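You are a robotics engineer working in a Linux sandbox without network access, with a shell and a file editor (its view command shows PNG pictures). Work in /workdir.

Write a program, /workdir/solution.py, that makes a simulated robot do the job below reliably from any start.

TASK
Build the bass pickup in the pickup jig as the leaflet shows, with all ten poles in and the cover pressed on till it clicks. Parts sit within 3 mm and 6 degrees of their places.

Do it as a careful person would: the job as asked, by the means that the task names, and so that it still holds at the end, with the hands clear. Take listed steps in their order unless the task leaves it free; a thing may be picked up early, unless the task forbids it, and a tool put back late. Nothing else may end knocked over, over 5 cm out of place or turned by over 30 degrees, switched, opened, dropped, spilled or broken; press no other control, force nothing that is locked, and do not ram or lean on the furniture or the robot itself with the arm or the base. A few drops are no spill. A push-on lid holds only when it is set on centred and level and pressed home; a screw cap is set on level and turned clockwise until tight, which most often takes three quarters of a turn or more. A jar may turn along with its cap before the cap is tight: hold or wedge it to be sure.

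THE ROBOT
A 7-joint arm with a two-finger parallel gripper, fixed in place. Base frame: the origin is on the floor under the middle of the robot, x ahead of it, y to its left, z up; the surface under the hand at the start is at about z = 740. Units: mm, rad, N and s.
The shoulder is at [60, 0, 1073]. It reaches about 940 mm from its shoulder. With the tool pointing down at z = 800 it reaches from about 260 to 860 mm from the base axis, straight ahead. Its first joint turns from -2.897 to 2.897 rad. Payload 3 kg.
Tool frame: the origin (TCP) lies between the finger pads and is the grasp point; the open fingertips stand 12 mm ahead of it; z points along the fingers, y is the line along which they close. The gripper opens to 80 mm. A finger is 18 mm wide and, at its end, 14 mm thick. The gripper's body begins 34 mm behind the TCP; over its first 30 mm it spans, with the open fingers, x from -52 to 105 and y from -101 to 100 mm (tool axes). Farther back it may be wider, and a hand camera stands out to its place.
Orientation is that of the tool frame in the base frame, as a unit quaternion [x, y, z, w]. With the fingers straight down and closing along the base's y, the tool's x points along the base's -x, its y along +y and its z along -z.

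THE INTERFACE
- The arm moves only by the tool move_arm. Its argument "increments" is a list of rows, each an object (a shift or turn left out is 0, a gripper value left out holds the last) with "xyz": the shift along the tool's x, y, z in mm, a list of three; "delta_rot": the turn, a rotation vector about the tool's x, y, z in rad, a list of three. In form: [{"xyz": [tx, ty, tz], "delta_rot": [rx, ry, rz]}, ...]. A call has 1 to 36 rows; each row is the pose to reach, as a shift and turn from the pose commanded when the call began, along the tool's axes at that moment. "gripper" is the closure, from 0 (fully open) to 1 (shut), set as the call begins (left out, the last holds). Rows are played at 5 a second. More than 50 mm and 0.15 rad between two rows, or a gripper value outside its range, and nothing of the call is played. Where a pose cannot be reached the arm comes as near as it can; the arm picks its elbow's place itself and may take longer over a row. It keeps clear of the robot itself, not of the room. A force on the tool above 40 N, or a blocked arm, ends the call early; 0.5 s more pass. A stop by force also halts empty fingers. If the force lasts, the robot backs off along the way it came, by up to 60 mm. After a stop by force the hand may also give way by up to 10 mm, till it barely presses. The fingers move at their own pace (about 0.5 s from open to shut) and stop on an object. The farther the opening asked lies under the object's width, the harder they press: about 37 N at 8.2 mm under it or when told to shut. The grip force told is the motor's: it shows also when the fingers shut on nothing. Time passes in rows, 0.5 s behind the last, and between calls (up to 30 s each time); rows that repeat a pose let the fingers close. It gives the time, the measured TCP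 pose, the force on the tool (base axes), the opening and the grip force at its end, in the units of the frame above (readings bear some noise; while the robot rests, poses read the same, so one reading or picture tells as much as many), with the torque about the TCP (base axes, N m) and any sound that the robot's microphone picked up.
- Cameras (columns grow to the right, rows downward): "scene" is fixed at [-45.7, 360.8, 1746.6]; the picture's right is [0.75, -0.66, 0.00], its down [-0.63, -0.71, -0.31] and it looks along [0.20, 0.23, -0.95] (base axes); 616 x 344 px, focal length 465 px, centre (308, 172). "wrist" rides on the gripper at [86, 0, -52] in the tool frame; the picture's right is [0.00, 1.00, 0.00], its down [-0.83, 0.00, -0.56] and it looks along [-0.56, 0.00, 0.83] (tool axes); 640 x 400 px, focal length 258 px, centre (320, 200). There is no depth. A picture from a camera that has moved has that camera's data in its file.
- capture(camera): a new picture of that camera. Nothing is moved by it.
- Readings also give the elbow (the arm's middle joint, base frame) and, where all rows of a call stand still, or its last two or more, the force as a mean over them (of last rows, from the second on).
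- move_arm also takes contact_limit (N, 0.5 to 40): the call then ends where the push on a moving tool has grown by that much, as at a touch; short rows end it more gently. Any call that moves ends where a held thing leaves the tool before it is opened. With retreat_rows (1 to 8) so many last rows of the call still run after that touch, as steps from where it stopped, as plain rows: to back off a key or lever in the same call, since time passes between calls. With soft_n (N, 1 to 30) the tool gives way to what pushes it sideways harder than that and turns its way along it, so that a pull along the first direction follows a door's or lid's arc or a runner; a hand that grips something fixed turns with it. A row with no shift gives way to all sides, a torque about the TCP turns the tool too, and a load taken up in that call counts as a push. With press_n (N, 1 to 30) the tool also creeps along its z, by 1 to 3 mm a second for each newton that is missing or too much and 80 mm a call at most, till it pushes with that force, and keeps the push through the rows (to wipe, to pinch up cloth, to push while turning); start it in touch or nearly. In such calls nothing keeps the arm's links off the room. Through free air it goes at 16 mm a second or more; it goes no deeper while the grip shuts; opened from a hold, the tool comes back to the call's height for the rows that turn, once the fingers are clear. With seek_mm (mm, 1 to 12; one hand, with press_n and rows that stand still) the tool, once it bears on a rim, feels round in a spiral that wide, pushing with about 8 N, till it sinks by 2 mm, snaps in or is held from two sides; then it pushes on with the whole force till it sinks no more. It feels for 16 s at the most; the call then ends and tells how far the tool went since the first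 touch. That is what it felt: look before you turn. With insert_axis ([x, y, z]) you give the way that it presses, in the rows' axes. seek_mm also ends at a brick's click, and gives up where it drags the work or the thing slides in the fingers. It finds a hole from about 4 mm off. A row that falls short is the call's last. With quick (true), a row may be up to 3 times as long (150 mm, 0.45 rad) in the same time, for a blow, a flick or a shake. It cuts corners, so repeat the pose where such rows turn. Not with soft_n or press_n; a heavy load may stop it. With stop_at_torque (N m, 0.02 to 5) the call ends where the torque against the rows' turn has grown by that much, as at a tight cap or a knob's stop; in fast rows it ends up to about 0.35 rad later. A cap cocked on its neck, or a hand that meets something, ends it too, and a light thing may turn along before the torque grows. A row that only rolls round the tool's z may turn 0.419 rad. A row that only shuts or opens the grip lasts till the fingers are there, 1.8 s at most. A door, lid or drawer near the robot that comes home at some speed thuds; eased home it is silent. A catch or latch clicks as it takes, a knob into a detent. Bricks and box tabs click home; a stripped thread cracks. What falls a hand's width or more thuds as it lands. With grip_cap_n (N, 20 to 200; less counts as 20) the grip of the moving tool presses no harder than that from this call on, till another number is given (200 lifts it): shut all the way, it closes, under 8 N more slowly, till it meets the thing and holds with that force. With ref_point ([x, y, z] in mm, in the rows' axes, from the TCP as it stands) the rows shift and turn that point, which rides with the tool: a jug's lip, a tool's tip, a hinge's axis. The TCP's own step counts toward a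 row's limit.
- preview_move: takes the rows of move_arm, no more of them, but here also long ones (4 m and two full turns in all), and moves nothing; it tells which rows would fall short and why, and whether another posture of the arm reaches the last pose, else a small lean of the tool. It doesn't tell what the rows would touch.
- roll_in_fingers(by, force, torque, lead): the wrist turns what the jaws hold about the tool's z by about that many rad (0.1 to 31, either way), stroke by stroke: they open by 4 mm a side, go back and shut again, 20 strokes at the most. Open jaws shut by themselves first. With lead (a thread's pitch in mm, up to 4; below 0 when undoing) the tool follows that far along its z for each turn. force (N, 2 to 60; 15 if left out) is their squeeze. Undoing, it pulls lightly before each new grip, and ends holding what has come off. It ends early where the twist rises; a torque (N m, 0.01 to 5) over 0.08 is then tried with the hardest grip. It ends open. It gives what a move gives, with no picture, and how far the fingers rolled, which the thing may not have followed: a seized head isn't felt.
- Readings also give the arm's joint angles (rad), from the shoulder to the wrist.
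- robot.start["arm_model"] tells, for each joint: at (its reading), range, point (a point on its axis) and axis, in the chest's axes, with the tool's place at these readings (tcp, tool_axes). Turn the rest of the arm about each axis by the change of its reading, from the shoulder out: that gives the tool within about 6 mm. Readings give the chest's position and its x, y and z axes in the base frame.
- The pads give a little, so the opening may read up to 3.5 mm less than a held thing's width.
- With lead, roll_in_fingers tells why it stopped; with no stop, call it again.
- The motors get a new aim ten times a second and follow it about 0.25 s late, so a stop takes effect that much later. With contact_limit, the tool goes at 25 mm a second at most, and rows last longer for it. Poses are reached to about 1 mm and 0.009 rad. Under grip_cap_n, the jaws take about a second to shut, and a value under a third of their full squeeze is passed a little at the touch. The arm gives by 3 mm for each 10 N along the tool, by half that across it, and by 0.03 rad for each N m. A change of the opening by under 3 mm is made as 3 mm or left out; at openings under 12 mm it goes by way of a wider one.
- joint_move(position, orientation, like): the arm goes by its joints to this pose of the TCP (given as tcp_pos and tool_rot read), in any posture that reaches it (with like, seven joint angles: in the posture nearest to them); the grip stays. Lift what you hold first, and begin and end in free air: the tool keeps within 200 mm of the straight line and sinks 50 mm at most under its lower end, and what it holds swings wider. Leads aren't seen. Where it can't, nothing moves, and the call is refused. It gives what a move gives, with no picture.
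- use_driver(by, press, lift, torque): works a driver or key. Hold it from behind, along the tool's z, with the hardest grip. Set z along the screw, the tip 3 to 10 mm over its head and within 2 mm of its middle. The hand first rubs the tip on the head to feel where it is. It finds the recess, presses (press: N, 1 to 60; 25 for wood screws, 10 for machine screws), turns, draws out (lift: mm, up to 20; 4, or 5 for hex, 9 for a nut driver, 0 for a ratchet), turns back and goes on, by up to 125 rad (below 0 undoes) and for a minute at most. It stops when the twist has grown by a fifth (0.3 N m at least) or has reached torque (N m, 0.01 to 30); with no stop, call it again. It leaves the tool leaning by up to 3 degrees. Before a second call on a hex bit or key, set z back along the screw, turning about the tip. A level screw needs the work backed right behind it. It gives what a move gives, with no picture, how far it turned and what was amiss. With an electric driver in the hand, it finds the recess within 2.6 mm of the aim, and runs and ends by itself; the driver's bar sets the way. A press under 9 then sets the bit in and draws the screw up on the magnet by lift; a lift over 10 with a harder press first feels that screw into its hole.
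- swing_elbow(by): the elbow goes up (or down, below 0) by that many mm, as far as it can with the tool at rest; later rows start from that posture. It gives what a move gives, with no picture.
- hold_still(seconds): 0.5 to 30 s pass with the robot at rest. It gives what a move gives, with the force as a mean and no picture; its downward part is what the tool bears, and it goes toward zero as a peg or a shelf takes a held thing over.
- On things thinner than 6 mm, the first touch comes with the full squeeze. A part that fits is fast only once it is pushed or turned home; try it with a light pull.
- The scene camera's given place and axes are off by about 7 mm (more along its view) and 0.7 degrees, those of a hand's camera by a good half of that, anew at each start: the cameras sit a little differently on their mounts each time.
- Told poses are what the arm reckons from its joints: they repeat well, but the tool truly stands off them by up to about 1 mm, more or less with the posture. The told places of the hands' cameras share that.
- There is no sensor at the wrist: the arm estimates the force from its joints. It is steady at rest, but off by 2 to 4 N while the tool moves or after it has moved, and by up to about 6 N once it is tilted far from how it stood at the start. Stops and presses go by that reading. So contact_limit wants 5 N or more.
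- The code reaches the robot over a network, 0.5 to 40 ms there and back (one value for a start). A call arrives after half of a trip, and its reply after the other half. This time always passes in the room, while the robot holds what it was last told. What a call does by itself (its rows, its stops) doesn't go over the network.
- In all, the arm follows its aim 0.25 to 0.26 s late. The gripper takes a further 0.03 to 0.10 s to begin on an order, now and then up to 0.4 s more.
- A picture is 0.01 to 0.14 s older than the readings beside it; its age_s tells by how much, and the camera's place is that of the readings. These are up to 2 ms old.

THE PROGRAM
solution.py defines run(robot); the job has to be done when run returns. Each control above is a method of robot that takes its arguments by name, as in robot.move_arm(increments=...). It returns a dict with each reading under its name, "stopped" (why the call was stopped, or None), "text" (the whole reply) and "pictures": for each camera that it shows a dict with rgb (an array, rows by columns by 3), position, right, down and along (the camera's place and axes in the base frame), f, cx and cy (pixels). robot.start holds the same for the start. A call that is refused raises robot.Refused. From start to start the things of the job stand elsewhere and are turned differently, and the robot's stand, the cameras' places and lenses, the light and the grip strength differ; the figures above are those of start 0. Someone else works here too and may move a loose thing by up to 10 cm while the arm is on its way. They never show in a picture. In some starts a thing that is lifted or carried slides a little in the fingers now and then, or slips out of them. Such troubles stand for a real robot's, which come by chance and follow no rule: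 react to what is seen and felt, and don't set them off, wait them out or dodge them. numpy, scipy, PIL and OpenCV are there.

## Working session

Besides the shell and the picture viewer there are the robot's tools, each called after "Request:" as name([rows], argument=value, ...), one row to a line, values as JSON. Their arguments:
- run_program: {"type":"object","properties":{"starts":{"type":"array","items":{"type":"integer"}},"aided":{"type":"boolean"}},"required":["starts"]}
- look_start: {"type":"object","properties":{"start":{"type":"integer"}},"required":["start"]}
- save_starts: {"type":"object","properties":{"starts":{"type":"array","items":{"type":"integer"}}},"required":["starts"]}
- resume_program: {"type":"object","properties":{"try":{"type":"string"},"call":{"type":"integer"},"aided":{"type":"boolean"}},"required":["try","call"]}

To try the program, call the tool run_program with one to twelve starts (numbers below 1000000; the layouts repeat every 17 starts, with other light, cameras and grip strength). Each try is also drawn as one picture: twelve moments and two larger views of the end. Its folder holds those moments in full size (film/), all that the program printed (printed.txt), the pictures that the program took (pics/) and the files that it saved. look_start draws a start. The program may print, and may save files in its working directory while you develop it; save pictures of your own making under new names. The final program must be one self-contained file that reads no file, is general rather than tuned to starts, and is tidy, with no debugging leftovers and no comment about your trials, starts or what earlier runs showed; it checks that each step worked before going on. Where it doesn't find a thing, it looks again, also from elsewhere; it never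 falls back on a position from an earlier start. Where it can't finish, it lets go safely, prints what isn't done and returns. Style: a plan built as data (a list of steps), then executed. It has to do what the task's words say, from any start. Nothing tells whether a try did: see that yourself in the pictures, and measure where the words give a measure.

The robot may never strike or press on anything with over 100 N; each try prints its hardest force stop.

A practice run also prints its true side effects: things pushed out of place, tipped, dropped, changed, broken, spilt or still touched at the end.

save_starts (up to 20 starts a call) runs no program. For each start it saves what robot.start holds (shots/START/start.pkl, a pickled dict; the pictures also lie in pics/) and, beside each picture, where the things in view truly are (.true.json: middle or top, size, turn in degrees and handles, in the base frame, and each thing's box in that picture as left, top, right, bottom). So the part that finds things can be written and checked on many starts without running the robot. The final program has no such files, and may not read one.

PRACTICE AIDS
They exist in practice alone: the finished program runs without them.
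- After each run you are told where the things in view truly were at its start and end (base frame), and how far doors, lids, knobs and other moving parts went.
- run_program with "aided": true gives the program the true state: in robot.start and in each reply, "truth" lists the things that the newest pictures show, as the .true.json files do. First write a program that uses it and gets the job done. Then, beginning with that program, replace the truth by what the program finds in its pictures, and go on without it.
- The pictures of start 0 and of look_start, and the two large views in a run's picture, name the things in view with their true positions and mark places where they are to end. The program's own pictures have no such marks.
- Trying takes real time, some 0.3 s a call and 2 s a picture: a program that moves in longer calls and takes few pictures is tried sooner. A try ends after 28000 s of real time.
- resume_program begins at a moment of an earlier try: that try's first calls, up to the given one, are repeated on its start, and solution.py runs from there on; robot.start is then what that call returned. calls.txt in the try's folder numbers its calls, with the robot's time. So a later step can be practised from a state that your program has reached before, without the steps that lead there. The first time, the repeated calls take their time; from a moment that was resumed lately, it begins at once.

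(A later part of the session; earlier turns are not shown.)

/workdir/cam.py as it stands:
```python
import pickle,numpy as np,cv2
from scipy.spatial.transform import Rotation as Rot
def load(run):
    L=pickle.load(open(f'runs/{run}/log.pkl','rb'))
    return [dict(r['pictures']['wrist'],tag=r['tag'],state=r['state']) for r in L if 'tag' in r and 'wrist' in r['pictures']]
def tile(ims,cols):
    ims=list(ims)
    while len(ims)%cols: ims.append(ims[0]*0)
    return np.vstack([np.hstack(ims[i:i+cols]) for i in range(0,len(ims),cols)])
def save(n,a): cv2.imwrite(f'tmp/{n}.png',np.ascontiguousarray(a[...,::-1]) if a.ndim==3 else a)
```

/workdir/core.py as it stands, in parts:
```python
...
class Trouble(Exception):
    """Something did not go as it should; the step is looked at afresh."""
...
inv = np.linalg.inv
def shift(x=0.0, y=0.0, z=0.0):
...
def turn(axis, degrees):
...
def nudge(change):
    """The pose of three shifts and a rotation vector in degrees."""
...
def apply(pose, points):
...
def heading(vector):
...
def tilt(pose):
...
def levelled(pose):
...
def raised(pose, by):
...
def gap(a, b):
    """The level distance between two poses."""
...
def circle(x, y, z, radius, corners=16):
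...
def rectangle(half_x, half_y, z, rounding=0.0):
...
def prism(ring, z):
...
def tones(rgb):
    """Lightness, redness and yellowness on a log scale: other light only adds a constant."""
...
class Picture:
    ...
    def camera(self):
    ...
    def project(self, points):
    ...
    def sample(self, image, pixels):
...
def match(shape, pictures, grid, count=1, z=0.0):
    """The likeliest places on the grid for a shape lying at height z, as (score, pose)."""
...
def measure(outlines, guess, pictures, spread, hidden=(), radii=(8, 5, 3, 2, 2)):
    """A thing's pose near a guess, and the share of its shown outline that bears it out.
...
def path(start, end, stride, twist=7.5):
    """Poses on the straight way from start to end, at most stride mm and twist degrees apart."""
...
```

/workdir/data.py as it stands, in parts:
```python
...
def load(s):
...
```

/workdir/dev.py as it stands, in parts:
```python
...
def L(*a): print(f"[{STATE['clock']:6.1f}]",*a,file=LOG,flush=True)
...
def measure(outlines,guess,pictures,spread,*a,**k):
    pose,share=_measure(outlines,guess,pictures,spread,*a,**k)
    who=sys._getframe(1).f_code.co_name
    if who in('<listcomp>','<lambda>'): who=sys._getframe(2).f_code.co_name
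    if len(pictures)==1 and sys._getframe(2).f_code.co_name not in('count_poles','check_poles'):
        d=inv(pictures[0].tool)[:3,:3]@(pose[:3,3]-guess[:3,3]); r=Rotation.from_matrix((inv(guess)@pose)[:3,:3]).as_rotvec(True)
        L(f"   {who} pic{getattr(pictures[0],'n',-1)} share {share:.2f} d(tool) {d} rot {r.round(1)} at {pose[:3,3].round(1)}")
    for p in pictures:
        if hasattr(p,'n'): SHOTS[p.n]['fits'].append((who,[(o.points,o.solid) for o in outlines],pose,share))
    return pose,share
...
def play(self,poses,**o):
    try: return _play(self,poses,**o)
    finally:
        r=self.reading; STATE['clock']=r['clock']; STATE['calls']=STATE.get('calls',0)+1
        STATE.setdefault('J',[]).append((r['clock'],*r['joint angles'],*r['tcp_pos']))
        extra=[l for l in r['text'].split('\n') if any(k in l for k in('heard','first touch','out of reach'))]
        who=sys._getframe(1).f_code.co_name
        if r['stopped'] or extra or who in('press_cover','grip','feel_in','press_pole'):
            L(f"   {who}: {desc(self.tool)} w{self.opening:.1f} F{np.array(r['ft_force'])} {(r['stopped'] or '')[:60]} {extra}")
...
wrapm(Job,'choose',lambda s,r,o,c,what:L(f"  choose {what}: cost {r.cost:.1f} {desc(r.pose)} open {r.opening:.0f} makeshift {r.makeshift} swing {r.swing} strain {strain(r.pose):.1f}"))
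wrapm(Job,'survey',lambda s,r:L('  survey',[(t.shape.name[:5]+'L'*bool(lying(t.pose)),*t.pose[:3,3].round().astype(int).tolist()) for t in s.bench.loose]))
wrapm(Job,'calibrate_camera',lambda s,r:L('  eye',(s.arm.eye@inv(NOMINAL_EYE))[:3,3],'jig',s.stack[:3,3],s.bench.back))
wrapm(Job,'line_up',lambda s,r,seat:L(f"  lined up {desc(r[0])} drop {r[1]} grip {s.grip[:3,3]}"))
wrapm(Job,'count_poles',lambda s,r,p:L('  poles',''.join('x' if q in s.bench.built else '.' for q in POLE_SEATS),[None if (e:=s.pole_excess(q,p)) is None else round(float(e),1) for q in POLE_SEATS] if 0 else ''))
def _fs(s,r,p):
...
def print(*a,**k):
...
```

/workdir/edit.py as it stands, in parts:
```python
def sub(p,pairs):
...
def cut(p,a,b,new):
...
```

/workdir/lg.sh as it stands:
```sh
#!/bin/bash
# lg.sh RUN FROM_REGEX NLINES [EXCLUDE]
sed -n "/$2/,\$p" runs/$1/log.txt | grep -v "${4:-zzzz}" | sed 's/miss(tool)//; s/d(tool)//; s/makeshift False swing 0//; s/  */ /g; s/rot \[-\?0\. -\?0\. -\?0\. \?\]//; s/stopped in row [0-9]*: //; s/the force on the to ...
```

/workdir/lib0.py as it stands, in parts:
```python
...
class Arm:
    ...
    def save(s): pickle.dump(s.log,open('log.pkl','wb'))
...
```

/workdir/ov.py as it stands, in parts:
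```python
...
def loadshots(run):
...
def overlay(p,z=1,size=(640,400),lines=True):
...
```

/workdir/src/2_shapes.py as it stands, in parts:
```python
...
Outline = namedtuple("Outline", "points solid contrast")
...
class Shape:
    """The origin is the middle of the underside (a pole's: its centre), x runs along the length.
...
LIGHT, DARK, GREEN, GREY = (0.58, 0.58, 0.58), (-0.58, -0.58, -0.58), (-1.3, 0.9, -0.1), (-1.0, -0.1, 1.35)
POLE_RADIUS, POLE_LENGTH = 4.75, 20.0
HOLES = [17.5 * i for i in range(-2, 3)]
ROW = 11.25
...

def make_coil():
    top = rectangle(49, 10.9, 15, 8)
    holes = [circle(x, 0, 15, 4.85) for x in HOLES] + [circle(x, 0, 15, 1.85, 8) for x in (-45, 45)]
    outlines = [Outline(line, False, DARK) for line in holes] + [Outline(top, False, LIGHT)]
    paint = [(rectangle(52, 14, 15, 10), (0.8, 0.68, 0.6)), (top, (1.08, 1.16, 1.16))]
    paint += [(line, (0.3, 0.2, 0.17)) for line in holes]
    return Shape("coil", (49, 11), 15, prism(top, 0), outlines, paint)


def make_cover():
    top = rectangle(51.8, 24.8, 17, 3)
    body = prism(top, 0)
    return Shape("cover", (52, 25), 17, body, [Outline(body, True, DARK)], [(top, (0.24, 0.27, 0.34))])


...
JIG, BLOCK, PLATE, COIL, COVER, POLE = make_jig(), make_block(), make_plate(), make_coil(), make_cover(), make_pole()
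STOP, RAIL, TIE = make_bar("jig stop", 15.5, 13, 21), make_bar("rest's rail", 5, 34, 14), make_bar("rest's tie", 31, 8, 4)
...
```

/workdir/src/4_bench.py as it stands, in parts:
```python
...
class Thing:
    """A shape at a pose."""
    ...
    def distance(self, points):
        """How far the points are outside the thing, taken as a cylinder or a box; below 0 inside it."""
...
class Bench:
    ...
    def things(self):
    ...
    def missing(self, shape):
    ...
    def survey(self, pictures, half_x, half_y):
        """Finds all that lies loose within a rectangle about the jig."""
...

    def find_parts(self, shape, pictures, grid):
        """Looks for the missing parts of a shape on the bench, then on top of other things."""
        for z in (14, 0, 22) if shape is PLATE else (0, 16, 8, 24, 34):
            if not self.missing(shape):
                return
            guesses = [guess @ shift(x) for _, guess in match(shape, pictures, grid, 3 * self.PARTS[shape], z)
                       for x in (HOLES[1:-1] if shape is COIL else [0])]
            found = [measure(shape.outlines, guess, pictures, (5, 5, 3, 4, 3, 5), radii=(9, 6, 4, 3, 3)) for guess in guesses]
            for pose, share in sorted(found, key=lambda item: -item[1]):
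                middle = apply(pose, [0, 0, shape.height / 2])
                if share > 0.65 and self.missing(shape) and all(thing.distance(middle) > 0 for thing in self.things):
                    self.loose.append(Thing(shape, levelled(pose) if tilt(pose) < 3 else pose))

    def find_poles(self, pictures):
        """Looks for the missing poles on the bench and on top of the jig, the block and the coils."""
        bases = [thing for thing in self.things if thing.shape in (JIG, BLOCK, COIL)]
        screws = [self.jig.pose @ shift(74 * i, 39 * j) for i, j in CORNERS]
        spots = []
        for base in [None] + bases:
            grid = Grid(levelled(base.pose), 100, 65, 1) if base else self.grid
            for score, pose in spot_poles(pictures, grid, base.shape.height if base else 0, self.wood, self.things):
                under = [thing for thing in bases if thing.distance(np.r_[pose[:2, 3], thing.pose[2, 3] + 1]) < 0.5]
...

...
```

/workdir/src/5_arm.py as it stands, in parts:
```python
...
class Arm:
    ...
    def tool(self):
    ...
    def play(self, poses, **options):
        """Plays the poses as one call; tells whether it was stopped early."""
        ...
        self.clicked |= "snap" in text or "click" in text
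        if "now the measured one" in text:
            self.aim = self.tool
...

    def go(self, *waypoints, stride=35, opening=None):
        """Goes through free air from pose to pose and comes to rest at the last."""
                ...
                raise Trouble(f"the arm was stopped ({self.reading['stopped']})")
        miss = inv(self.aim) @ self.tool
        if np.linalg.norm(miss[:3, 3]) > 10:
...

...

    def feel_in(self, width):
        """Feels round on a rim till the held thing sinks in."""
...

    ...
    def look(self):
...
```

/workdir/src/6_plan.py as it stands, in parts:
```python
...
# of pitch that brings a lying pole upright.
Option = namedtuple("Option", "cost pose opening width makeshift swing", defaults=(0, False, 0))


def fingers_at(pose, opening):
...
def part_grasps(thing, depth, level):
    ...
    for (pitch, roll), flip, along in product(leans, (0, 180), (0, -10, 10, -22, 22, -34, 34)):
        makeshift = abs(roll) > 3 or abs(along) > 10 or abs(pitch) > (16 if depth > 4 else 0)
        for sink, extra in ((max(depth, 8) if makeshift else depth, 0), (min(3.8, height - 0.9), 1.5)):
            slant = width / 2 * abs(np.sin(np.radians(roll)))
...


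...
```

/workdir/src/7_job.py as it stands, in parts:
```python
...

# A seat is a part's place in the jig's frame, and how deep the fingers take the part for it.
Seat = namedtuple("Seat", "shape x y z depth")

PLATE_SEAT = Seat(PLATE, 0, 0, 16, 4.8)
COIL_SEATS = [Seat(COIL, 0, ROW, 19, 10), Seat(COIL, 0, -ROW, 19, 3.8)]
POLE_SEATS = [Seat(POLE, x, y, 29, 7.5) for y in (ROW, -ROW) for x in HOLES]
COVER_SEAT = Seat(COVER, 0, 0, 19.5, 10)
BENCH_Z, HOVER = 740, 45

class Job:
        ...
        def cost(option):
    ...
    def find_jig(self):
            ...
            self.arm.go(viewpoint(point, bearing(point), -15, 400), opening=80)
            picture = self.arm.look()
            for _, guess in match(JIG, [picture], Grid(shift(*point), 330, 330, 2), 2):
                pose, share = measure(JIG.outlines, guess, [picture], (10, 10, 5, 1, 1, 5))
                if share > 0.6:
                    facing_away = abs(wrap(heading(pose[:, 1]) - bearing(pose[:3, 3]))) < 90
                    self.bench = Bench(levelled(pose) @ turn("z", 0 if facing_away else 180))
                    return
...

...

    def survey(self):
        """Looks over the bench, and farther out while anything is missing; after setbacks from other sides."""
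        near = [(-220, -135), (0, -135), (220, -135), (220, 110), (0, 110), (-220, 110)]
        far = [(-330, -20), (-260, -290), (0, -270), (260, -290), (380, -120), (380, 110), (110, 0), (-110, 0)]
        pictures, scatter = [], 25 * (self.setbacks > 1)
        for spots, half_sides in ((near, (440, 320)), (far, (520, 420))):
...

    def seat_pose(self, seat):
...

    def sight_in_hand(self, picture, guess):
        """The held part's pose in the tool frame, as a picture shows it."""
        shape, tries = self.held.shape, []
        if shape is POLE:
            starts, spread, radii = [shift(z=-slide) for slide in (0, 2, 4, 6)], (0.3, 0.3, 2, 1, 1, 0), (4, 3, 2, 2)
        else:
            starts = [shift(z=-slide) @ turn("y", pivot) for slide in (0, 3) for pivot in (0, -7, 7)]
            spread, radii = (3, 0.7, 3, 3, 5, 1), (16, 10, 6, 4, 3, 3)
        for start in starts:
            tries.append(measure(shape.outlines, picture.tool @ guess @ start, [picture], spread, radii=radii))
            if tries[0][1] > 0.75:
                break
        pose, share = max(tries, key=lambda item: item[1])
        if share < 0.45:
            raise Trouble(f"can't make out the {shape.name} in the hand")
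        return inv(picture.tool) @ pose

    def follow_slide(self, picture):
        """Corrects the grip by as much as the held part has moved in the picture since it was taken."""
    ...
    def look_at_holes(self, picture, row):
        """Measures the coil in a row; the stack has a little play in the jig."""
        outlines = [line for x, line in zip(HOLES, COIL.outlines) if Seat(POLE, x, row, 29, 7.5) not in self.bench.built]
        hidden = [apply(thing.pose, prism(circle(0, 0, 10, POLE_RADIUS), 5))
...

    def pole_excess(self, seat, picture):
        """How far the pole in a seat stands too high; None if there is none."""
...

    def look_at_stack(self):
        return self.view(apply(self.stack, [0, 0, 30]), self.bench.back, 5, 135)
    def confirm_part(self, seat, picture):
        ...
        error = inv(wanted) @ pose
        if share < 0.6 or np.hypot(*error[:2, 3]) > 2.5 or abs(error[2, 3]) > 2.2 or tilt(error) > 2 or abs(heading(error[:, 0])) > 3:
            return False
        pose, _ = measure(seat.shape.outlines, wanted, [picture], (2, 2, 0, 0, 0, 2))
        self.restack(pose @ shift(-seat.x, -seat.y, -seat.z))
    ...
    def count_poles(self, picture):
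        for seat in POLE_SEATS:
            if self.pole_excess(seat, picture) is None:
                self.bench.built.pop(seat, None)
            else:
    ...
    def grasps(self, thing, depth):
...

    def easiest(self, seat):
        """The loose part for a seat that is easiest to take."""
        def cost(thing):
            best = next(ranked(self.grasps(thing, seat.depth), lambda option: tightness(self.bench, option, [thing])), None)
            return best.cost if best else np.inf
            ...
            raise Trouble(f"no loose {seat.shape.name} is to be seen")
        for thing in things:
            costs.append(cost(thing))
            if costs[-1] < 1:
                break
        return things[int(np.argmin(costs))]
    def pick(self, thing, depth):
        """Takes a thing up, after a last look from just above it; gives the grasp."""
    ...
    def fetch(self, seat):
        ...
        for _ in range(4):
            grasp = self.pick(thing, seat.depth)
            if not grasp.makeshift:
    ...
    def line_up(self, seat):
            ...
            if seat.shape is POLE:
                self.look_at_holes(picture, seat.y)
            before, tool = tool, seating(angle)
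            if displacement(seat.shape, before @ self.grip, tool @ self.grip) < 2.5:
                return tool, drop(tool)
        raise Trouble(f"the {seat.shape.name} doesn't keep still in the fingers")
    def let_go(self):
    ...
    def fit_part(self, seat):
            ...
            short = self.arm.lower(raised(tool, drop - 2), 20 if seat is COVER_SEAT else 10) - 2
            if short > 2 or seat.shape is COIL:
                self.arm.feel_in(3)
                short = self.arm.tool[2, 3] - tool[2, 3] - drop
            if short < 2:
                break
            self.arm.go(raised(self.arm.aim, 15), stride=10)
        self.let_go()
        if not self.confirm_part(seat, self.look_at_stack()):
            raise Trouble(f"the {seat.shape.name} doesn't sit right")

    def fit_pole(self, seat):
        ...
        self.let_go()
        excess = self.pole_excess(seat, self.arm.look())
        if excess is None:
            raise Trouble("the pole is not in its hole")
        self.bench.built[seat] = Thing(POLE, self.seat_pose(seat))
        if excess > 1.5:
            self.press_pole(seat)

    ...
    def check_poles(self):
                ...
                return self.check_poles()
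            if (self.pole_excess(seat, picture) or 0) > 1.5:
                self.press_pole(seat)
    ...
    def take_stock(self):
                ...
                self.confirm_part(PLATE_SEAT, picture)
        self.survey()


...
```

```bash
cd /workdir && grep "  lower: " runs/015_start5/log.txt | cut -c1-260 | sed -n '3,6p'; grep -h "passed its limit" runs/015_start11/log.txt | cut -c1-200; cat > tmp/t2.py <<'E'
import sys; sys.path.insert(0,'.')
from ov import *
np.set_printoptions(precision=2,suppress=True,linewidth=150)
J=np.load('runs/015_start1/joints.npy'); print(J[::8,[0,1,2,3]].round(1).T)
rows=[]
for run in ('014_start3','014_start1','015_start1'):
    for n,p in enumerate(loadshots(run)):
        fs=[f for f in p.fits if f[0]=='pole_excess']
        if not fs or not p.truth: continue
        poles=np.array([t['centre'] for t in p.truth if t['name']=='pole piece']+[[0,0,0]])
        seen=[]
        for f in fs:
            c=f[2][:3,3].copy()
            if any(np.hypot(*(c-q)[:2])<3 for q in seen): continue
            seen.append(c); c[2]=768.6
            there=(np.linalg.norm(poles-c,axis=1)<3.5).any()
            pts=np.vstack([circle(c[0],c[1],z,r,k) for r,k in((1,4),(2.3,10),(3.3,16)) for z in (773.6,)])
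            t=tones(p.sample(p.rgb,p.project(pts)[None]))[0]
            cream=np.median(tones(p.sample(p.rgb,p.project(circle(c[0],c[1],773.5,9,24))[None]))[0],axis=0)
            sh=[]
            for e in (0,3,6):
                stub=[Outline(prism(circle(0,0,9.6+e,4.85,24),5),True,None)]
                sh.append(measure(stub,shift(*c),[p],(1,1,0,0,0,0),radii=(4,3,2,2))[1])
            rows.append((there,p.who=='view',np.median(t[:,0]-cream[0]),*sh,run=='015_start1'))
R=np.array(rows)
for th in (0,1):
  for v in (0,1):
    r=R[(R[:,0]==th)&(R[:,1]==v)][:,2:6]
    if len(r): print(th,v,len(r),'min',r.min(0),'p5',np.percentile(r,5,axis=0),'med',np.median(r,0),'max',r.max(0))
E
python3 tmp/t2.py
```

```text
[ 492.2]    lower: [-114.8  554.6  762.3] yaw198 p16.0 r-13.4 w21.6 F[-0.2  0.6  1.3] stopped in row 10: the force on the tool changed by as much  []
[ 509.9]    lower: [ 48.5 595.2 796.1] yaw180 p0.0 r0.1 w21.0 F[-1.3  0.  -0.4] stopped in row 6: the force on the tool changed by as much a []
[ 762.3]    feel_in: [615.1 301.5 789.3] yaw90 p0.1 r-0.2 w21.3 F[ 1.2  0.1 -1.9] stopped in row 2: the force on the tool passed its limit at  ['the tool went since the first touch: [-2.6, 2.8, 0.1]']
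[1249.9]    lower: [617.8 298.5 789. ] yaw90 p-0.3 r-0.3 w21.3 F[ 0.7  0.6 -5.4] stopped in row 5: the force on the tool passed its limit at  []
[[  5.   37.8  68.1  92.3 128.1 162.5 185.7 202.5 230.3 265.6 298.1 326.2 359.7 380.4 401.3 422.8 445.6 471.1 510.6 531.9 573.2 585.7 599.5]
 [  1.    0.9   0.8   1.3   1.    0.5   0.9   0.6   0.5   1.2   1.1   0.9   1.3   1.1   0.9   0.9   1.    1.2   0.3   0.6   1.    1.    0.7]
 [  0.3   0.2   1.    0.5   0.6   0.6   0.7   0.4   0.7   0.7   0.2   0.2   0.9   0.7   0.7   0.9   0.5   0.2   0.5   1.    0.6   0.5   0.5]
 [ -0.4  -0.2   0.1  -0.3   0.    0.2  -0.1  -0.3  -0.5  -0.4  -0.4  -0.9  -0.4  -0.7  -0.5  -0.7  -0.7  -1.1  -0.1  -0.3  -0.3  -0.3  -0. ]]
0 0 2 min [-0.44  0.32  0.64  0.55] p5 [-0.43  0.33  0.65  0.55] med [-0.3   0.4   0.75  0.59] max [-0.15  0.48  0.85  0.63]
0 1 64 min [-2.27  0.5   0.46  0.43] p5 [-2.19  0.52  0.47  0.47] med [-1.82  0.59  0.56  0.54] max [-1.2   0.91  0.74  0.7 ]
1 0 23 min [-0.6   0.52  0.46  0.48] p5 [-0.56  0.62  0.5   0.49] med [-0.32  0.92  0.61  0.58] max [0.02 1.   0.82 0.81]
1 1 236 min [-0.59  0.39  0.38  0.41] p5 [-0.42  0.52  0.45  0.47] med [-0.12  0.96  0.67  0.59] max [0.26 1.   1.   0.88]
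```

```bash
cd /workdir && cat > tmp/t2.py <<'E'
import sys; sys.path.insert(0,'.')
from ov import *
np.set_printoptions(precision=2,suppress=True,linewidth=150)
cases={'confirm_part':[],'look_again':[],'sight_in_hand':[]}
for run in ('014_start3','014_start1','015_start1','015_start0','015_start4','015_start5','015_start11','015_start14'):
    P=loadshots(run); lev=[f[2][2,3] for p in P for f in p.fits if f[0]=='confirm_part' and len(f[1])==1][1]-16
    for n,p in enumerate(P[:60]):
        for who in cases:
            fs=[f for f in p.fits if f[0]==who and len(f[1])==8 and f[3]>.7]
            if fs and (who!='sight_in_hand' or p.who=='pick'):
                g=levelled(fs[0][2]); z=lev+(19 if who=='confirm_part' else 0)
                if abs(g[2,3]-z)<2.5 and tilt(fs[0][2])<4: g[2,3]=z; cases[who].append((p,g))
def model(t,hz,r,hy,hx,rd):
    top=rectangle(hx,hy,15,rd)
    holes=[circle(x,0,15-hz,r) for x in HOLES]+[circle(x,0,15-hz,1.85,8) for x in(-45,45)]
    return [Outline(l,False,DARK) for l in holes]+[Outline(prism(top,15-t),True,LIGHT) if t else Outline(top,False,LIGHT)]
for m in ((0,0,4.85,10.9,49,8),(1,.5,4.85,10.9,49,8),(1.5,.75,4.85,10.9,49,8),(1,.5,4.85,10.8,49,10),(1,.5,4.85,10.8,48.8,7),(1,.3,4.95,10.8,49,9),(1.5,.5,4.85,10.7,49,9)):
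    out=''
    for who,cs in cases.items():
        r=[]
        for p,g in cs:
            q,sh=measure(model(*m),g,[p],(3,3,3,3,3,3),radii=(6,4,3,2,2)); d=inv(g)@q
            away=np.sign(p.camera[:3,2]@g[:3,1]); rv=Rotation.from_matrix(d[:3,:3]).as_rotvec(True)
            r.append((d[2,3],rv[0]*away,sh))
        r=np.array(r); out+=f' | {len(r)} {r.mean(0)} sd {r.std(0)[:2]}'
    print(m,out)
E
python3 tmp/t2.py
```

```text
(0, 0, 4.85, 10.9, 49, 8)  | 18 [0.6  2.37 0.98] sd [0.16 1.3 ] | 18 [ 0.25 -0.22  0.96] sd [0.31 0.74] | 14 [0.76 0.16 0.77] sd [0.33 0.36]
(1, 0.5, 4.85, 10.9, 49, 8)  | 18 [0.86 0.02 0.99] sd [0.11 1.07] | 18 [ 0.38 -0.54  0.96] sd [0.29 0.98] | 14 [1.25 0.18 0.74] sd [0.66 0.37]
(1.5, 0.75, 4.85, 10.9, 49, 8)  | 18 [ 1.01 -1.19  1.  ] sd [0.1  0.91] | 18 [ 0.4  -0.66  0.96] sd [0.3  1.28] | 14 [1.61 0.08 0.73] sd [0.73 0.36]
(1, 0.5, 4.85, 10.8, 49, 10)  | 18 [1.17 0.53 0.93] sd [0.18 0.92] | 18 [ 0.75 -0.27  0.9 ] sd [0.28 0.66] | 14 [1.33 0.17 0.71] sd [0.39 0.36]
(1, 0.5, 4.85, 10.8, 48.8, 7)  | 18 [0.83 0.69 0.99] sd [0.16 0.92] | 18 [ 0.86 -0.44  0.97] sd [0.3  0.83] | 14 [1.14 0.15 0.77] sd [0.55 0.26]
(1, 0.3, 4.95, 10.8, 49, 9)  | 18 [0.97 0.67 0.97] sd [0.16 0.96] | 18 [ 0.59 -0.19  0.92] sd [0.28 0.48] | 14 [1.04 0.02 0.73] sd [0.44 0.43]
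(1.5, 0.5, 4.85, 10.7, 49, 9)  | 18 [1.13 0.25 0.98] sd [0.15 0.68] | 18 [ 1.32 -0.2   0.93] sd [0.34 0.46] | 14 [1.48 0.12 0.73] sd [0.35 0.37]
```

```bash
cd /workdir && python3 - <<'E'
from edit import *
cut('src/2_shapes.py','def make_coil','def make_cover','''def make_coil():
    top = rectangle(49, 10.85, 15, 8)
    holes = [circle(x, 0, 14.6, 4.9) for x in HOLES] + [circle(x, 0, 14.6, 1.85, 8) for x in (-45, 45)]
    outlines = [Outline(line, False, DARK) for line in holes] + [Outline(prism(top, 14), True, LIGHT)]
    paint = [(rectangle(52, 14, 15, 10), (0.8, 0.68, 0.6)), (top, (1.08, 1.16, 1.16))]
    paint += [(line, (0.3, 0.2, 0.17)) for line in holes]
    return Shape("coil", (49, 11), 15, prism(top, 0), outlines, paint)


''')
cut('src/4_bench.py','    def find_parts','    def find_poles','''    def find_parts(self, shape, pictures, grid):
        """Looks for the missing parts of a shape: level on the bench or the rest, then askew on other things."""
        level, askew = (5, 5, 0, 0, 0, 5), (5, 5, 3, 4, 3, 5)
        heights = [(RAIL.height, level)] * (shape is PLATE) + [(0, level)] + [(z, askew) for z in (16, 7, 25, 34)]
        for z, spread in heights:
            if not self.missing(shape):
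                return
            guesses = [guess @ shift(x) for _, guess in match(shape, pictures, grid, 3 * self.PARTS[shape], z)
                       for x in (HOLES[1:-1] if shape is COIL else [0])]
            found = [measure(shape.outlines, guess, pictures, spread, radii=(9, 6, 4, 3, 3)) for guess in guesses]
            for pose, share in sorted(found, key=lambda item: -item[1]):
                middle = apply(pose, [0, 0, shape.height / 2])
                if share > 0.65 and self.missing(shape) and all(thing.distance(middle) > 0 for thing in self.things):
                    self.loose.append(Thing(shape, levelled(pose) if tilt(pose) < 3 else pose))

''')
cut('src/5_arm.py','        miss = inv(self.aim) @ self.tool','    def feel_in','''        self.arrive()
        miss = inv(self.aim) @ self.tool
        self.aim = self.aim @ nudge(np.r_[miss[:3, 3], Rotation.from_matrix(miss[:3, :3]).as_rotvec(True)] * 0.3)

    def arrive(self, **options):
        """Makes up for a miss of the aim; tells whether that was stopped early."""
        target = self.aim
        for settled in (False, True, False, True):
            if np.linalg.norm((self.tool - target)[:3, 3]) < 1.4:
                break
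            if settled:
                self.aim = self.tool
            if self.play(path(self.aim, target, 4)[:33] + [target] * 2, **options):
                return True
        return False

    def lower(self, target, slow_from=0):
        """Goes down to a pose, the last mm slowly, and stops at a touch; gives how far above that was."""
        poses = path(self.aim, raised(target, slow_from), 4, 2) + path(raised(target, slow_from), target, 1.5)
        touched = any(self.play(poses[first:first + 36], contact_limit=7) for first in range(0, len(poses), 36))
        return self.tool[2, 3] - target[2, 3] if touched or self.arrive(contact_limit=7) else 0

''')
sub('src/5_arm.py',[('''        if "now the measured one" in text:''','''        if "now the measured one" in text or "press_n" in options:''')])
cut('src/7_job.py','    def sight_in_hand','    def follow_slide','''    def sight_in_hand(self, picture, guess):
        """The held part's pose in the tool frame as a picture shows it; the guess if it shows too little."""
        shape, tries = self.held.shape, [(picture.tool @ guess, 0.55)]
        if shape is POLE:
            starts, spread, radii = [shift(z=-slide) for slide in (0, 2, 4, 6)], (0.3, 0.3, 2, 1, 1, 0), (4, 3, 2, 2)
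        else:
            starts = [shift(z=-slide) @ turn("y", pivot) for slide in (0, 3) for pivot in (0, -7, 7)]
            spread, radii = (3, 0.7, 3, 3, 5, 1), (16, 10, 6, 4, 3, 3)
        for start in starts:
            tries.append(measure(shape.outlines, picture.tool @ guess @ start, [picture], spread, radii=radii))
            if tries[1][1] > 0.7:
                break
        return inv(picture.tool) @ max(tries, key=lambda item: item[1])[0]

''')
cut('src/7_job.py','    def pole_excess','    def look_at_stack','''    def hole_is_empty(self, seat, picture):
        """An empty hole is far darker than the coil around it."""
        rings = [apply(self.seat_pose(seat), circle(0, 0, z, radius)) for z, radius in ((6.5, 1.8), (5, 8))]
        hole, around = (np.median(picture.sample(picture.rgb, picture.project(ring)[None]).mean(axis=2)) for ring in rings)
        return hole < 0.33 * around

    def stands_proud(self, seat, picture):
        """Whether the pole in a seat seems to stick out farther than it should."""
        stubs = [Outline(prism(circle(0, 0, POLE_LENGTH / 2 + excess, POLE_RADIUS, 24), 5), True, None) for excess in (0, 3, 6, 9)]
        shares = [measure([stub], self.seat_pose(seat), [picture], (1, 1, 0, 0, 0, 0), radii=(4, 3, 2, 2))[1] for stub in stubs]
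        return shares[0] < max(shares) - 0.1

''')
sub('src/7_job.py',[
('''        if share < 0.6 or np.hypot(*error[:2, 3]) > 2.5 or abs(error[2, 3]) > 2.2 or tilt(error) > 2 or abs(heading(error[:, 0])) > 3:
            return False
''','''        if share < 0.6 or np.abs(apply(error, seat.shape.body) - seat.shape.body).max() > 3.5:
            return False
'''),
("            if self.pole_excess(seat, picture) is None:\n                self.bench.built.pop","            if self.hole_is_empty(seat, picture):\n                self.bench.built.pop"),
('''        for thing in things:
            costs.append(cost(thing))
            if costs[-1] < 1:
''','''        for thing in things:
            costs.append(cost(thing))
            if costs[-1] < 1 or gap(thing.pose, self.stack) < 55:
'''),
("self.grasps(thing, seat.depth)","self.grasps(thing, self.depth(seat))"),
("self.pick(thing, seat.depth)","self.pick(thing, self.depth(seat))"),
('''    def easiest(self, seat):
        """The loose part for a seat that is easiest to take."""''','''    def depth(self, seat):
        """How far the fingers reach down a part; beside a coil that is in, there is no room for them."""
        if seat.shape is COIL and any(other in self.bench.built for other in COIL_SEATS):
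            return SHALLOW
        return {PLATE: 4.8, POLE: 7.5}.get(seat.shape, 10)

    def easiest(self, seat):
        """The loose part for a seat that is in the way there, or else the easiest to take."""'''),
("Seat(POLE, x, row, 29, 7.5)","Seat(POLE, x, row, 29)"),
('''# A seat is a part's place in the jig's frame, and how deep the fingers take the part for it.
Seat = namedtuple("Seat", "shape x y z depth")

PLATE_SEAT = Seat(PLATE, 0, 0, 16, 4.8)
COIL_SEATS = [Seat(COIL, 0, ROW, 19, 10), Seat(COIL, 0, -ROW, 19, 3.8)]
POLE_SEATS = [Seat(POLE, x, y, 29, 7.5) for y in (ROW, -ROW) for x in HOLES]
COVER_SEAT = Seat(COVER, 0, 0, 19.5, 10)
''','''# A seat is a part's place in the jig's frame.
Seat = namedtuple("Seat", "shape x y z")

PLATE_SEAT = Seat(PLATE, 0, 0, 16)
COIL_SEATS = [Seat(COIL, 0, y, 19) for y in (ROW, -ROW)]
POLE_SEATS = [Seat(POLE, x, y, 29) for y in (ROW, -ROW) for x in HOLES]
COVER_SEAT = Seat(COVER, 0, 0, 19.5)
'''),
("            if short > 2 or seat.shape is COIL:","            if 2 < short < 8 or (short < 8 and self.depth(seat) == SHALLOW):"),
('''                self.look_at_holes(picture, seat.y)
''','''                self.look_at_holes(picture, seat.y)
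                if not self.hole_is_empty(seat, picture):
                    raise Trouble("the hole is not free")
'''),
('''            self.arm.feel_in(3)
            if touch - self.arm.tool[2, 3] > 2.5:''','''            if touch - tool[2, 3] > 18:
                raise Trouble("something lies over the hole")
            self.arm.feel_in(3)
            if touch - self.arm.tool[2, 3] > 2.5:'''),
('''        excess = self.pole_excess(seat, self.arm.look())
        if excess is None:
            raise Trouble("the pole is not in its hole")
        self.bench.built[seat] = Thing(POLE, self.seat_pose(seat))
        if excess > 1.5:
''','''        picture = self.arm.look()
        if self.hole_is_empty(seat, picture):
            raise Trouble("the pole is not in its hole")
        self.bench.built[seat] = Thing(POLE, self.seat_pose(seat))
        if self.stands_proud(seat, picture):
'''),
("            if (self.pole_excess(seat, picture) or 0) > 1.5:","            if self.stands_proud(seat, picture):"),
('''    def survey(self):
        """Looks over''','''    def survey(self, *earlier):
        """Looks over'''),
("pictures, scatter = [], 25","pictures, scatter = list(earlier), 25"),
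("        self.survey()\n","        self.survey(picture)\n"),
('''            if short < 2:
                break
            self.arm.go(raised(self.arm.aim, 15), stride=10)
        self.let_go()''','''            if short < 2:
                break
            self.arm.go(raised(self.arm.aim, 15), stride=10)
        else:
            raise Trouble(f"the {seat.shape.name} doesn't go into its place")
        self.let_go()'''),
])
sub('src/6_plan.py',[("(min(3.8, height - 0.9), 1.5)","(min(SHALLOW, height - 0.9), 1.5)"),("(16 if depth > 4 else 0)","(16 if depth > SHALLOW else 0)"),
("defaults=(0, False, 0))\n","defaults=(0, False, 0))\nSHALLOW = 3.8\n")])
sub('dev.py',[("lambda s,r:L('  survey'","lambda s,r,*a:L('  survey'"),("lambda s,r,p:L('  poles',''.join('x' if q in s.bench.built else '.' for q in POLE_SEATS),[None if (e:=s.pole_excess(q,p)) is None else round(float(e),1) for q in POLE_SEATS] if 0 else ''))","lambda s,r,p:L('  poles',''.join('x' if q in s.bench.built else '.' for q in POLE_SEATS)))\nwrapm(Job,'stands_proud',lambda s,r,q,p:r and L('  PROUD',q.x,q.y,'pic',p.n))"),
("if len(pictures)==1 and sys._getframe(2).f_code.co_name not in('count_poles','check_poles'):","if len(pictures)==1 and who!='stands_proud':"),
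("who in('press_cover','grip','feel_in','press_pole')","who in('press_cover','grip','feel_in','press_pole','arrive')")])
E
./build.sh dev.py; python3 -c "import core"; cat > sm.py <<'E'
"""sm.py NNN: summary of the runs"""
import sys,glob,re,pickle,numpy as np
for d in sorted(glob.glob(f'runs/{sys.argv[1]}_*')):
    t=open(d+'/log.txt').read(); n=lambda k:len(re.findall(k,t))
    print(d[5:],'seeks',n('feel_in:'),'arrive',n('arrive:'),'proud',n('PROUD'),'untwist',n('UNTWIST'),'makeshift',n('makeshift True'),'limit',n('passed its limit'),'reach',n('out of reach'),'snap',n('snap'),t.strip().split('\n')[-1][:60])
E
```

```text
(no output)
```

Request:
run_program(starts=[0,4,11,14], aided=true)

```text
start 0: the program ran to its end; ended at 800 s after 410 calls; force stops 0; side effects: none; picture: runs/016_start0/film.png
truly, at the start (base frame, mm): green baseplate middle [43.0, 745.0, 758.0], turned 11.0 degrees; wound bass coil middle [-94.0, 620.0, 747.0], turned -169.0 degrees; wound bass coil middle [44.0, 496.0, 747.0], turned 131.0 degrees; pole piece middle [370.0, 518.0, 750.0], turned -46.0 degrees; black bass cover middle [361.0, 767.0, 749.0], turned 176.0 degrees; control pot middle [507.0, 560.0, 757.0], turned 20.0 degrees; control pot middle [442.0, 626.0, 757.0], turned -35.0 degrees; drilled pole block middle [280.0, 630.0, 749.0], turned 0.0 degrees
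truly, at the end (base frame, mm): green baseplate middle [100.0, 605.0, 760.0], turned 0.0 degrees; wound bass coil middle [100.0, 595.0, 766.0], turned 180.0 degrees; wound bass coil middle [99.0, 617.0, 766.0], turned 180.0 degrees; pole piece middle [82.0, 617.0, 769.0], turned -138.0 degrees; pole piece middle [135.0, 617.0, 769.0], turned -75.0 degrees; pole piece middle [118.0, 595.0, 769.0], turned -141.0 degrees; pole piece middle [65.0, 617.0, 769.0], turned -165.0 degrees; pole piece middle [99.0, 617.0, 769.0], turned 47.0 degrees; pole piece middle [100.0, 594.0, 769.0], turned 53.0 degrees; pole piece middle [117.0, 617.0, 769.0], turned -45.0 degrees; pole piece middle [65.0, 594.0, 769.0], turned -156.0 degrees; pole piece middle [134.0, 595.0, 769.0], turned -15.0 degrees; pole piece middle [82.0, 594.0, 769.0], turned -157.0 degrees; black bass cover middle [100.0, 605.0, 768.0], turned -180.0 degrees; baseplate rest middle [43.0, 745.0, 747.0], turned 11.0 degrees; drilled pole block middle [280.0, 630.0, 749.0], turned 0.0 degrees
set the cover on: the cover doesn't sit right
set the cover on: no loose cover is to be seen
set the cover on: no loose cover is to be seen
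set the cover on: the cover is not where it was
The pickup is built and its cover has clicked.

start 4: the program ran to its end; ended at 749 s after 399 calls; force stops 0; side effects: none; picture: runs/016_start4/film.png
truly, at the start (base frame, mm): green baseplate middle [68.0, 720.0, 758.0], turned 1.0 degrees; wound bass coil middle [6.0, 525.0, 747.0], turned 174.0 degrees; wound bass coil middle [-59.0, 601.0, 747.0], turned 25.0 degrees; pole piece middle [288.0, 740.0, 750.0], turned -19.0 degrees; pole piece middle [422.0, 705.0, 750.0], turned -150.0 degrees; pole piece middle [163.0, 473.0, 750.0], turned 21.0 degrees; pole piece middle [228.0, 543.0, 750.0], turned 139.0 degrees; pole piece middle [388.0, 628.0, 745.0], turned 108.0 degrees; pole piece middle [210.0, 475.0, 750.0], turned -47.0 degrees; pole piece middle [436.0, 569.0, 750.0], turned -177.0 degrees; pole piece middle [109.0, 467.0, 750.0], turned 43.0 degrees; black bass cover middle [200.0, 699.0, 749.0], turned -22.0 degrees; baseplate rest middle [68.0, 720.0, 747.0], turned 1.0 degrees
truly, at the end (base frame, mm): green baseplate middle [150.0, 605.0, 760.0], turned 0.0 degrees; wound bass coil middle [150.0, 617.0, 766.0], turned 180.0 degrees; wound bass coil middle [149.0, 594.0, 766.0], turned 0.0 degrees; pole piece middle [185.0, 617.0, 769.0], turned 61.0 degrees; pole piece middle [167.0, 593.0, 769.0], turned -114.0 degrees; pole piece middle [132.0, 617.0, 769.0], turned 89.0 degrees; pole piece middle [115.0, 618.0, 769.0], turned 135.0 degrees; pole piece middle [433.0, 581.0, 745.0], turned -91.0 degrees; pole piece middle [150.0, 617.0, 769.0], turned -48.0 degrees; pole piece middle [149.0, 594.0, 769.0], turned -177.0 degrees; pole piece middle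 [131.0, 594.0, 769.0], turned 44.0 degrees; pole piece middle [167.0, 617.0, 769.0], turned 44.0 degrees; pole piece middle [114.0, 594.0, 769.0], turned 85.0 degrees; black bass cover middle [200.0, 699.0, 749.0], turned -22.0 degrees; baseplate rest middle [68.0, 720.0, 747.0], turned 1.0 degrees; drilled pole block middle [320.0, 614.0, 749.0], turned 0.0 degrees
set coil 2 on its pins: the coil doesn't sit right
put in pole 10: the pole is not where it was
put in pole 10: the pole is not where it was
put in pole 10: the pole is not where it was
put in pole 10: the pole is not where it was
put in pole 10: the pole is not where it was
put in pole 10: the pole is not where it was
put in pole 10: the pole is not where it was
put in pole 10: found no way to take the pole
Not done: put in pole 10; check the poles; set the cover on; press the cover till it clicks; check the cover and clear the hand

start 11: the program ran to its end; ended at 974 s after 500 calls; force stops 0; side effects: none; picture: runs/016_start11/film.png
truly, at the start (base frame, mm): green baseplate middle [737.0, 367.0, 758.0], turned -87.0 degrees; wound bass coil middle [727.0, 478.0, 747.0], turned 31.0 degrees; wound bass coil middle [518.0, 536.0, 747.0], turned -71.0 degrees; pole piece middle [646.0, 189.0, 750.0], turned 13.0 degrees; pole piece middle [532.0, 94.0, 750.0], turned 58.0 degrees; pole piece middle [764.0, 147.0, 750.0], turned 38.0 degrees; pole piece middle [556.0, 195.0, 750.0], turned -163.0 degrees; pole piece middle [499.0, 126.0, 750.0], turned -94.0 degrees; pole piece middle [711.0, 218.0, 750.0], turned 128.0 degrees; pole piece middle [681.0, 235.0, 745.0], turned 81.0 degrees; pole piece middle [676.0, 307.0, 750.0], turned 74.0 degrees; pole piece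 middle [748.0, 35.0, 745.0], turned 73.0 degrees; pole piece middle [512.0, 223.0, 750.0], turned 38.0 degrees; black bass cover middle [449.0, 347.0, 749.0], turned -45.0 degrees; control pot middle [560.0, -106.0, 757.0], turned -70.0 degrees; control pot middle [626.0, -42.0, 757.0], turned -125.0 degrees
truly, at the end (base frame, mm): green baseplate middle [605.0, 301.0, 760.0], turned -90.0 degrees; wound bass coil middle [594.0, 301.0, 766.0], turned 90.0 degrees; wound bass coil middle [616.0, 301.0, 766.0], turned -90.0 degrees; pole piece middle [617.0, 301.0, 769.0], turned 14.0 degrees; pole piece middle [593.0, 319.0, 769.0], turned 23.0 degrees; pole piece middle [594.0, 301.0, 769.0], turned 77.0 degrees; pole piece middle [617.0, 318.0, 769.0], turned -133.0 degrees; pole piece middle [593.0, 336.0, 769.0], turned -36.0 degrees; pole piece middle [616.0, 266.0, 769.0], turned 128.0 degrees; pole piece middle [681.0, 235.0, 745.0], turned 81.0 degrees; pole piece middle [617.0, 336.0, 769.0], turned 75.0 degrees; pole piece middle [748.0, 35.0, 745.0], turned 73.0 degrees; pole piece middle [617.0, 284.0, 769.0], turned 38.0 degrees; black bass cover middle [449.0, 347.0, 749.0], turned -45.0 degrees; baseplate rest middle [737.0, 367.0, 747.0], turned -87.0 degrees; bass pickup leaflet middle [915.0, 304.0, 873.0], turned -90.0 degrees
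set coil 2 on its pins: the part slipped out of the fingers
set coil 2 on its pins: the coil is not where it was
set coil 2 on its pins: the part slipped out of the fingers
put in pole 9: the pole is not where it was
put in pole 9: the pole is not where it was
put in pole 9: the pole is not where it was
put in pole 9: no loose pole is to be seen
put in pole 9: the pole is not where it was
put in pole 9: no loose pole is to be seen
put in pole 9: no loose pole is to be seen
put in pole 9: no loose pole is to be seen
Not done: put in pole 9; put in pole 10; check the poles; set the cover on; press the cover till it clicks; check the cover and clear the hand

start 14: the program ran to its end; ended at 444 s after 250 calls; force stops 0; side effects: none; picture: runs/016_start14/film.png
truly, at the start (base frame, mm): green baseplate middle [507.0, 605.0, 758.0], turned -32.0 degrees; wound bass coil middle [411.0, 293.0, 747.0], turned 43.0 degrees; wound bass coil middle [412.0, 577.0, 747.0], turned -59.0 degrees; pole piece middle [725.0, 466.0, 750.0], turned 167.0 degrees; pole piece middle [409.0, 503.0, 750.0], turned -86.0 degrees; pole piece middle [789.0, 318.0, 750.0], turned 3.0 degrees; pole piece middle [675.0, 244.0, 750.0], turned -130.0 degrees; pole piece middle [557.0, 231.0, 750.0], turned 55.0 degrees; pole piece middle [757.0, 264.0, 750.0], turned 57.0 degrees; pole piece middle [544.0, 267.0, 750.0], turned -55.0 degrees; pole piece middle [428.0, 509.0, 745.0], turned -140.0 degrees; pole piece middle [414.0, 405.0, 750.0], turned 107.0 degrees; black bass cover middle [630.0, 480.0, 749.0], turned -104.0 degrees
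truly, at the end (base frame, mm): green baseplate middle [499.0, 427.0, 760.0], turned -45.0 degrees; wound bass coil middle [507.0, 434.0, 766.0], turned -45.0 degrees; wound bass coil middle [491.0, 419.0, 766.0], turned -45.0 degrees; pole piece middle [409.0, 503.0, 750.0], turned -86.0 degrees; pole piece middle [789.0, 318.0, 750.0], turned 3.0 degrees; pole piece middle [725.0, 316.0, 750.0], turned -27.0 degrees; pole piece middle [428.0, 509.0, 745.0], turned -140.0 degrees; pole piece middle [482.0, 459.0, 769.0], turned 112.0 degrees; black bass cover middle [630.0, 480.0, 749.0], turned -104.0 degrees; baseplate rest middle [507.0, 605.0, 747.0], turned -32.0 degrees; drilled pole block middle [643.0, 318.0, 749.0], turned -45.0 degrees; bass pickup leaflet middle [715.0, 654.0, 873.0], turned -45.0 degrees; control pot middle [755.0, 201.0, 757.0], turned -80.0 degrees; control pot middle [846.0, 204.0, 757.0], turned 15.0 degrees; control pot middle [754.0, 109.0, 757.0], turned -25.0 degrees
put in pole 2: the pole is not where it was
put in pole 2: the pole is not where it was
check the poles: can't make out the coil's holes
check the poles: can't make out the coil's holes
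check the poles: can't make out the coil's holes
check the poles: can't make out the coil's holes
check the poles: can't make out the coil's holes
check the poles: can't make out the coil's holes
check the poles: can't make out the coil's holes
check the poles: can't make out the coil's holes
Not done: check the poles; set the cover on; press the cover till it clicks; check the cover and clear the hand
```

```bash
cd /workdir; python3 sm.py 016
```

```text
016_start0 seeks 3 arrive 22 proud 1 untwist 3 makeshift 1 limit 0 reach 0 snap 1 [ 800.1] cpu 158.447948869 pictures 127 calls 245
016_start11 seeks 1 arrive 8 proud 0 untwist 3 makeshift 7 limit 0 reach 0 snap 0 [ 974.1] cpu 201.05904635 pictures 190 calls 275
016_start14 seeks 2 arrive 2 proud 0 untwist 0 makeshift 0 limit 0 reach 0 snap 0 [ 444.3] cpu 80.250029717 pictures 102 calls 137
016_start4 seeks 5 arrive 6 proud 0 untwist 0 makeshift 6 limit 0 reach 0 snap 0 [ 749.4] cpu 104.76409071799999 pictures 138 calls 225
```

```bash
cd /workdir && ./lg.sh 016_start14 'STEP put in pole 2 ' 12 'sight\|choose fit\|grip:\|lined\|confirm\|survey'; ./lg.sh 016_start0 'STEP set the cover on' 60 'sight\|choose fit\|grip:\|lined\|survey\|arrive\|UNTW' | cut -c1-150 | sed -n '2,22p;30,60p'; cat > tmp/t1.py <<'E'
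import sys; sys.path.insert(0,'.')
from ov import *
P=loadshots('016_start14')
pk=[i for i,p in enumerate(P) if p.who=='pick' and not p.fits]; v=[i for i,p in enumerate(P) if p.who=='view' and any(f[0]=='confirm_part' for f in p.fits)]
print(pk,v)
ims=[overlay(P[pk[0]],1.5),overlay(P[v[3]],2,lines=False)]
P=loadshots('016_start0')
v=[i for i,p in enumerate(P) if p.who=='view' and any(f[0]=='confirm_part' for f in p.fits)]; print(v)
ims+=[overlay(P[v[3]],2.5),overlay(P[v[-1]],2.5)]
save('a',tile(ims,2))
E
python3 tmp/t1.py
```

```text
[168.0] STEP put in pole 2 [0.9 0.6 -0. 1.9 0. 0.6 -0.1]
[168.0] choose take the pole: cost 0.2 [410.4 500.7 763.9] yaw48 p0.0 r0.0 open 20 
[170.7] PRINT put in pole 2: the pole is not where it was
[193.0] choose take the pole: cost 0.3 [409.7 501.5 763.9] yaw48 p0.0 r0.0 open 20 
[200.9] PRINT put in pole 2: the pole is not where it was
[206.4] poles xxxxxxxxxx
[223.1] STEP put in pole 3 [1.1 1. -0.1 0.9 0.1 1.4 0.1]
[223.1] STEP put in pole 4 [1.1 1. -0.1 0.9 0.1 1.4 0.1]
[223.1] STEP put in pole 5 [1.1 1. -0.1 0.9 0.1 1.4 0.1]
[223.1] STEP put in pole 6 [1.1 1. -0.1 0.9 0.1 1.4 0.1]
[223.1] STEP put in pole 7 [1.1 1. -0.1 0.9 0.1 1.4 0.1]
[223.1] STEP put in pole 8 [1.1 1. -0.1 0.9 0.1 1.4 0.1]
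[405.5] choose take the cover: cost 7.9 [361.3 766.2 761.2] yaw176 p0.0 r-12.0 open 64 makeshift True swing 0 strain 0.7
[410.5] look_again pic66 share 1.00 [-0.67 0.33 -0.48] rot [0.1 -0.6 0. ] at [360.8 768.4 740.7]
[419.2] lower -> short 0.0 [0.61 -0.22 -1.47] at [361.2 765.7 763.1] yaw175 p0.0 r-11.8 Fz 8.9
[424.9] choose put the cover down: cost 2.4 [357. 443. 762.5] yaw146 p-0.1 r-12.1 open 62 
[434.4] lower -> short 0.0 [0.39 -0.38 -0.71] at [357.4 443. 761.8] yaw146 p0.0 r-12.0 Fz 5.5
[439.9] choose take the cover: cost 0.0 [358.9 445. 759.6] yaw146 p0.0 r-0.0 open 64 
[442.0] look_again pic67 share 1.00 [-0.25 0.62 0.48] rot [0.1 -0.5 0.1] at [358.3 444.6 739.8]
[446.1] lower -> short 0.0 [0.23 -0.16 -0.4 ] at [358.6 444.6 759.5] yaw146 p0.3 r-0.0 Fz 2.6
[453.8] follow_slide grip [-0.36 0. 19.7 ] truth-est (tool) [1.37 0.71 -0.5 ]
[456.4] <genexpr>: [98.3 607.7 793.7] yaw180 p-0.0 r0.0 w49.0 F[0.2 -0.1 2.8] touch []
[456.4] lower -> short 16.2 [-0.04 -0.4 -16.22] at [98.3 607.7 793.7] yaw180 p-0.0 r0.0 Fz 2.8
[459.3] follow_slide grip [-0.36 0. 19.7 ] truth-est (tool) [1.47 0.91 -0. ]
[461.8] <genexpr>: [98.3 607.6 793.7] yaw180 p-0.0 r0.0 w49.0 F[0.9 0. 2.7] touch a []
[461.8] lower -> short 16.2 [-0.04 -0.3 -16.22] at [98.3 607.6 793.7] yaw180 p-0.0 r0.0 Fz 2.7
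[464.6] follow_slide grip [-0.36 0. 19.7 ] truth-est (tool) [1.07 0.61 0. ]
[468.6] <genexpr>: [98.5 606.7 780. ] yaw180 p-0.0 r0.0 w49.0 F[0.1 -0.2 0.9] touch []
[468.6] lower -> short 2.5 [0.16 0.6 -2.52] at [98.5 606.7 780. ] yaw180 p-0.0 r0.0 Fz 0.9
[475.8] confirm_part pic72 share 0.71 [1.55 -0.95 -1.89] rot [2.5 2.3 1.8] at [98.9 605.6 761.5]
[475.8] PRINT set the cover on: the cover doesn't sit right
[478.7] confirm_part pic73 share 0.61 [1.46 -0.36 -1.9 ] rot [3.1 -1.4 1.5] at [98.3 605.7 761.5]
[478.7] poles xxxxxxxxxx
[750.7] look_again pic118 share 0.44 [2.28 1.29 -0.06] rot [-1.1 -0.6 -0.3] at [102.1 603.2 770.5]
[750.7] PRINT set the cover on: the cover is not where it was
[756.5] confirm_part pic119 share 0.91 [0.71 -0.8 -0.99] rot [0.2 0.1 -0.4] at [98.8 606.5 760.7]
[756.5] confirm_part pic119 share 0.79 [0.38 -0.39 -0.03] rot [0. 0. -0.3] at [98.4 606.9 759.8]
[773.4] STEP press the cover till it clicks [1.7 1. 0.1 0.9 -0.1 1.5 0.1]
[773.4] choose press the cover: cost 0.2 [98.4 606.9 789.1] yaw180 p0.0 r0.0 open 38 
[786.2] <genexpr>: [98.2 607.7 791.1] yaw180 p-0.1 r0.1 w36.7 F[0.5 1.6 0.9] touch []
[786.2] lower -> short 3.0 [-0.17 -0.78 -3.02] at [98.2 607.7 791.1] yaw180 p-0.1 r0.1 Fz 0.9
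[787.1] press_cover: [98.2 607.8 791. ] yaw180 p-0.1 r0.1 w36.7 F[0.5 1.3 3.2] []
[788.0] press_cover: [98.5 607.6 790.9] yaw180 p0.0 r-0.1 w36.7 F[-0.9 1.2 5.6] []
[788.9] press_cover: [98.6 608.1 790.8] yaw180 p0.0 r-0.1 w36.7 F[-0.2 0.2 7.8] []
[789.9] press_cover: [98.5 607.9 790.7] yaw180 p0.0 r-0.2 w36.7 F[-0.2 1.3 9.5] []
[790.8] press_cover: [98.5 608.2 790.7] yaw180 p0.0 r-0.2 w36.7 F[-0.1 0.2 11.5] []
[791.7] press_cover: [98.5 608.2 790.6] yaw180 p0.0 r-0.2 w36.7 F[0. -0.1 13.4] []
[792.6] press_cover: [98.5 607.7 789.6] yaw180 p0.0 r-0.2 w36.7 F[0.4 -0.5 13.7] ['heard: snap']
[794.4] STEP check the cover and clear the hand [1.2 0.6 0.3 2. -0.3 0.6 -1.5]
[798.7] confirm_part pic126 share 0.81 [1.76 -0.45 -0.11] rot [1.9 -0.8 -0.5] at [98.8 605.1 759.7]
[798.7] confirm_part pic126 share 0.82 [2.09 -0.44 -0.19] rot [0. 0. -0.1] at [98.8 604.8 759.8]
[800.1] PRINT The pickup is built and its cover has clicked.
[800.1] cpu 158.447948869 pictures 127 calls 245
[29, 37] [16, 20, 24, 30, 38, 46, 54, 62, 70, 78, 86, 94]
[16, 20, 24, 72, 73, 88, 103, 119, 126]
```

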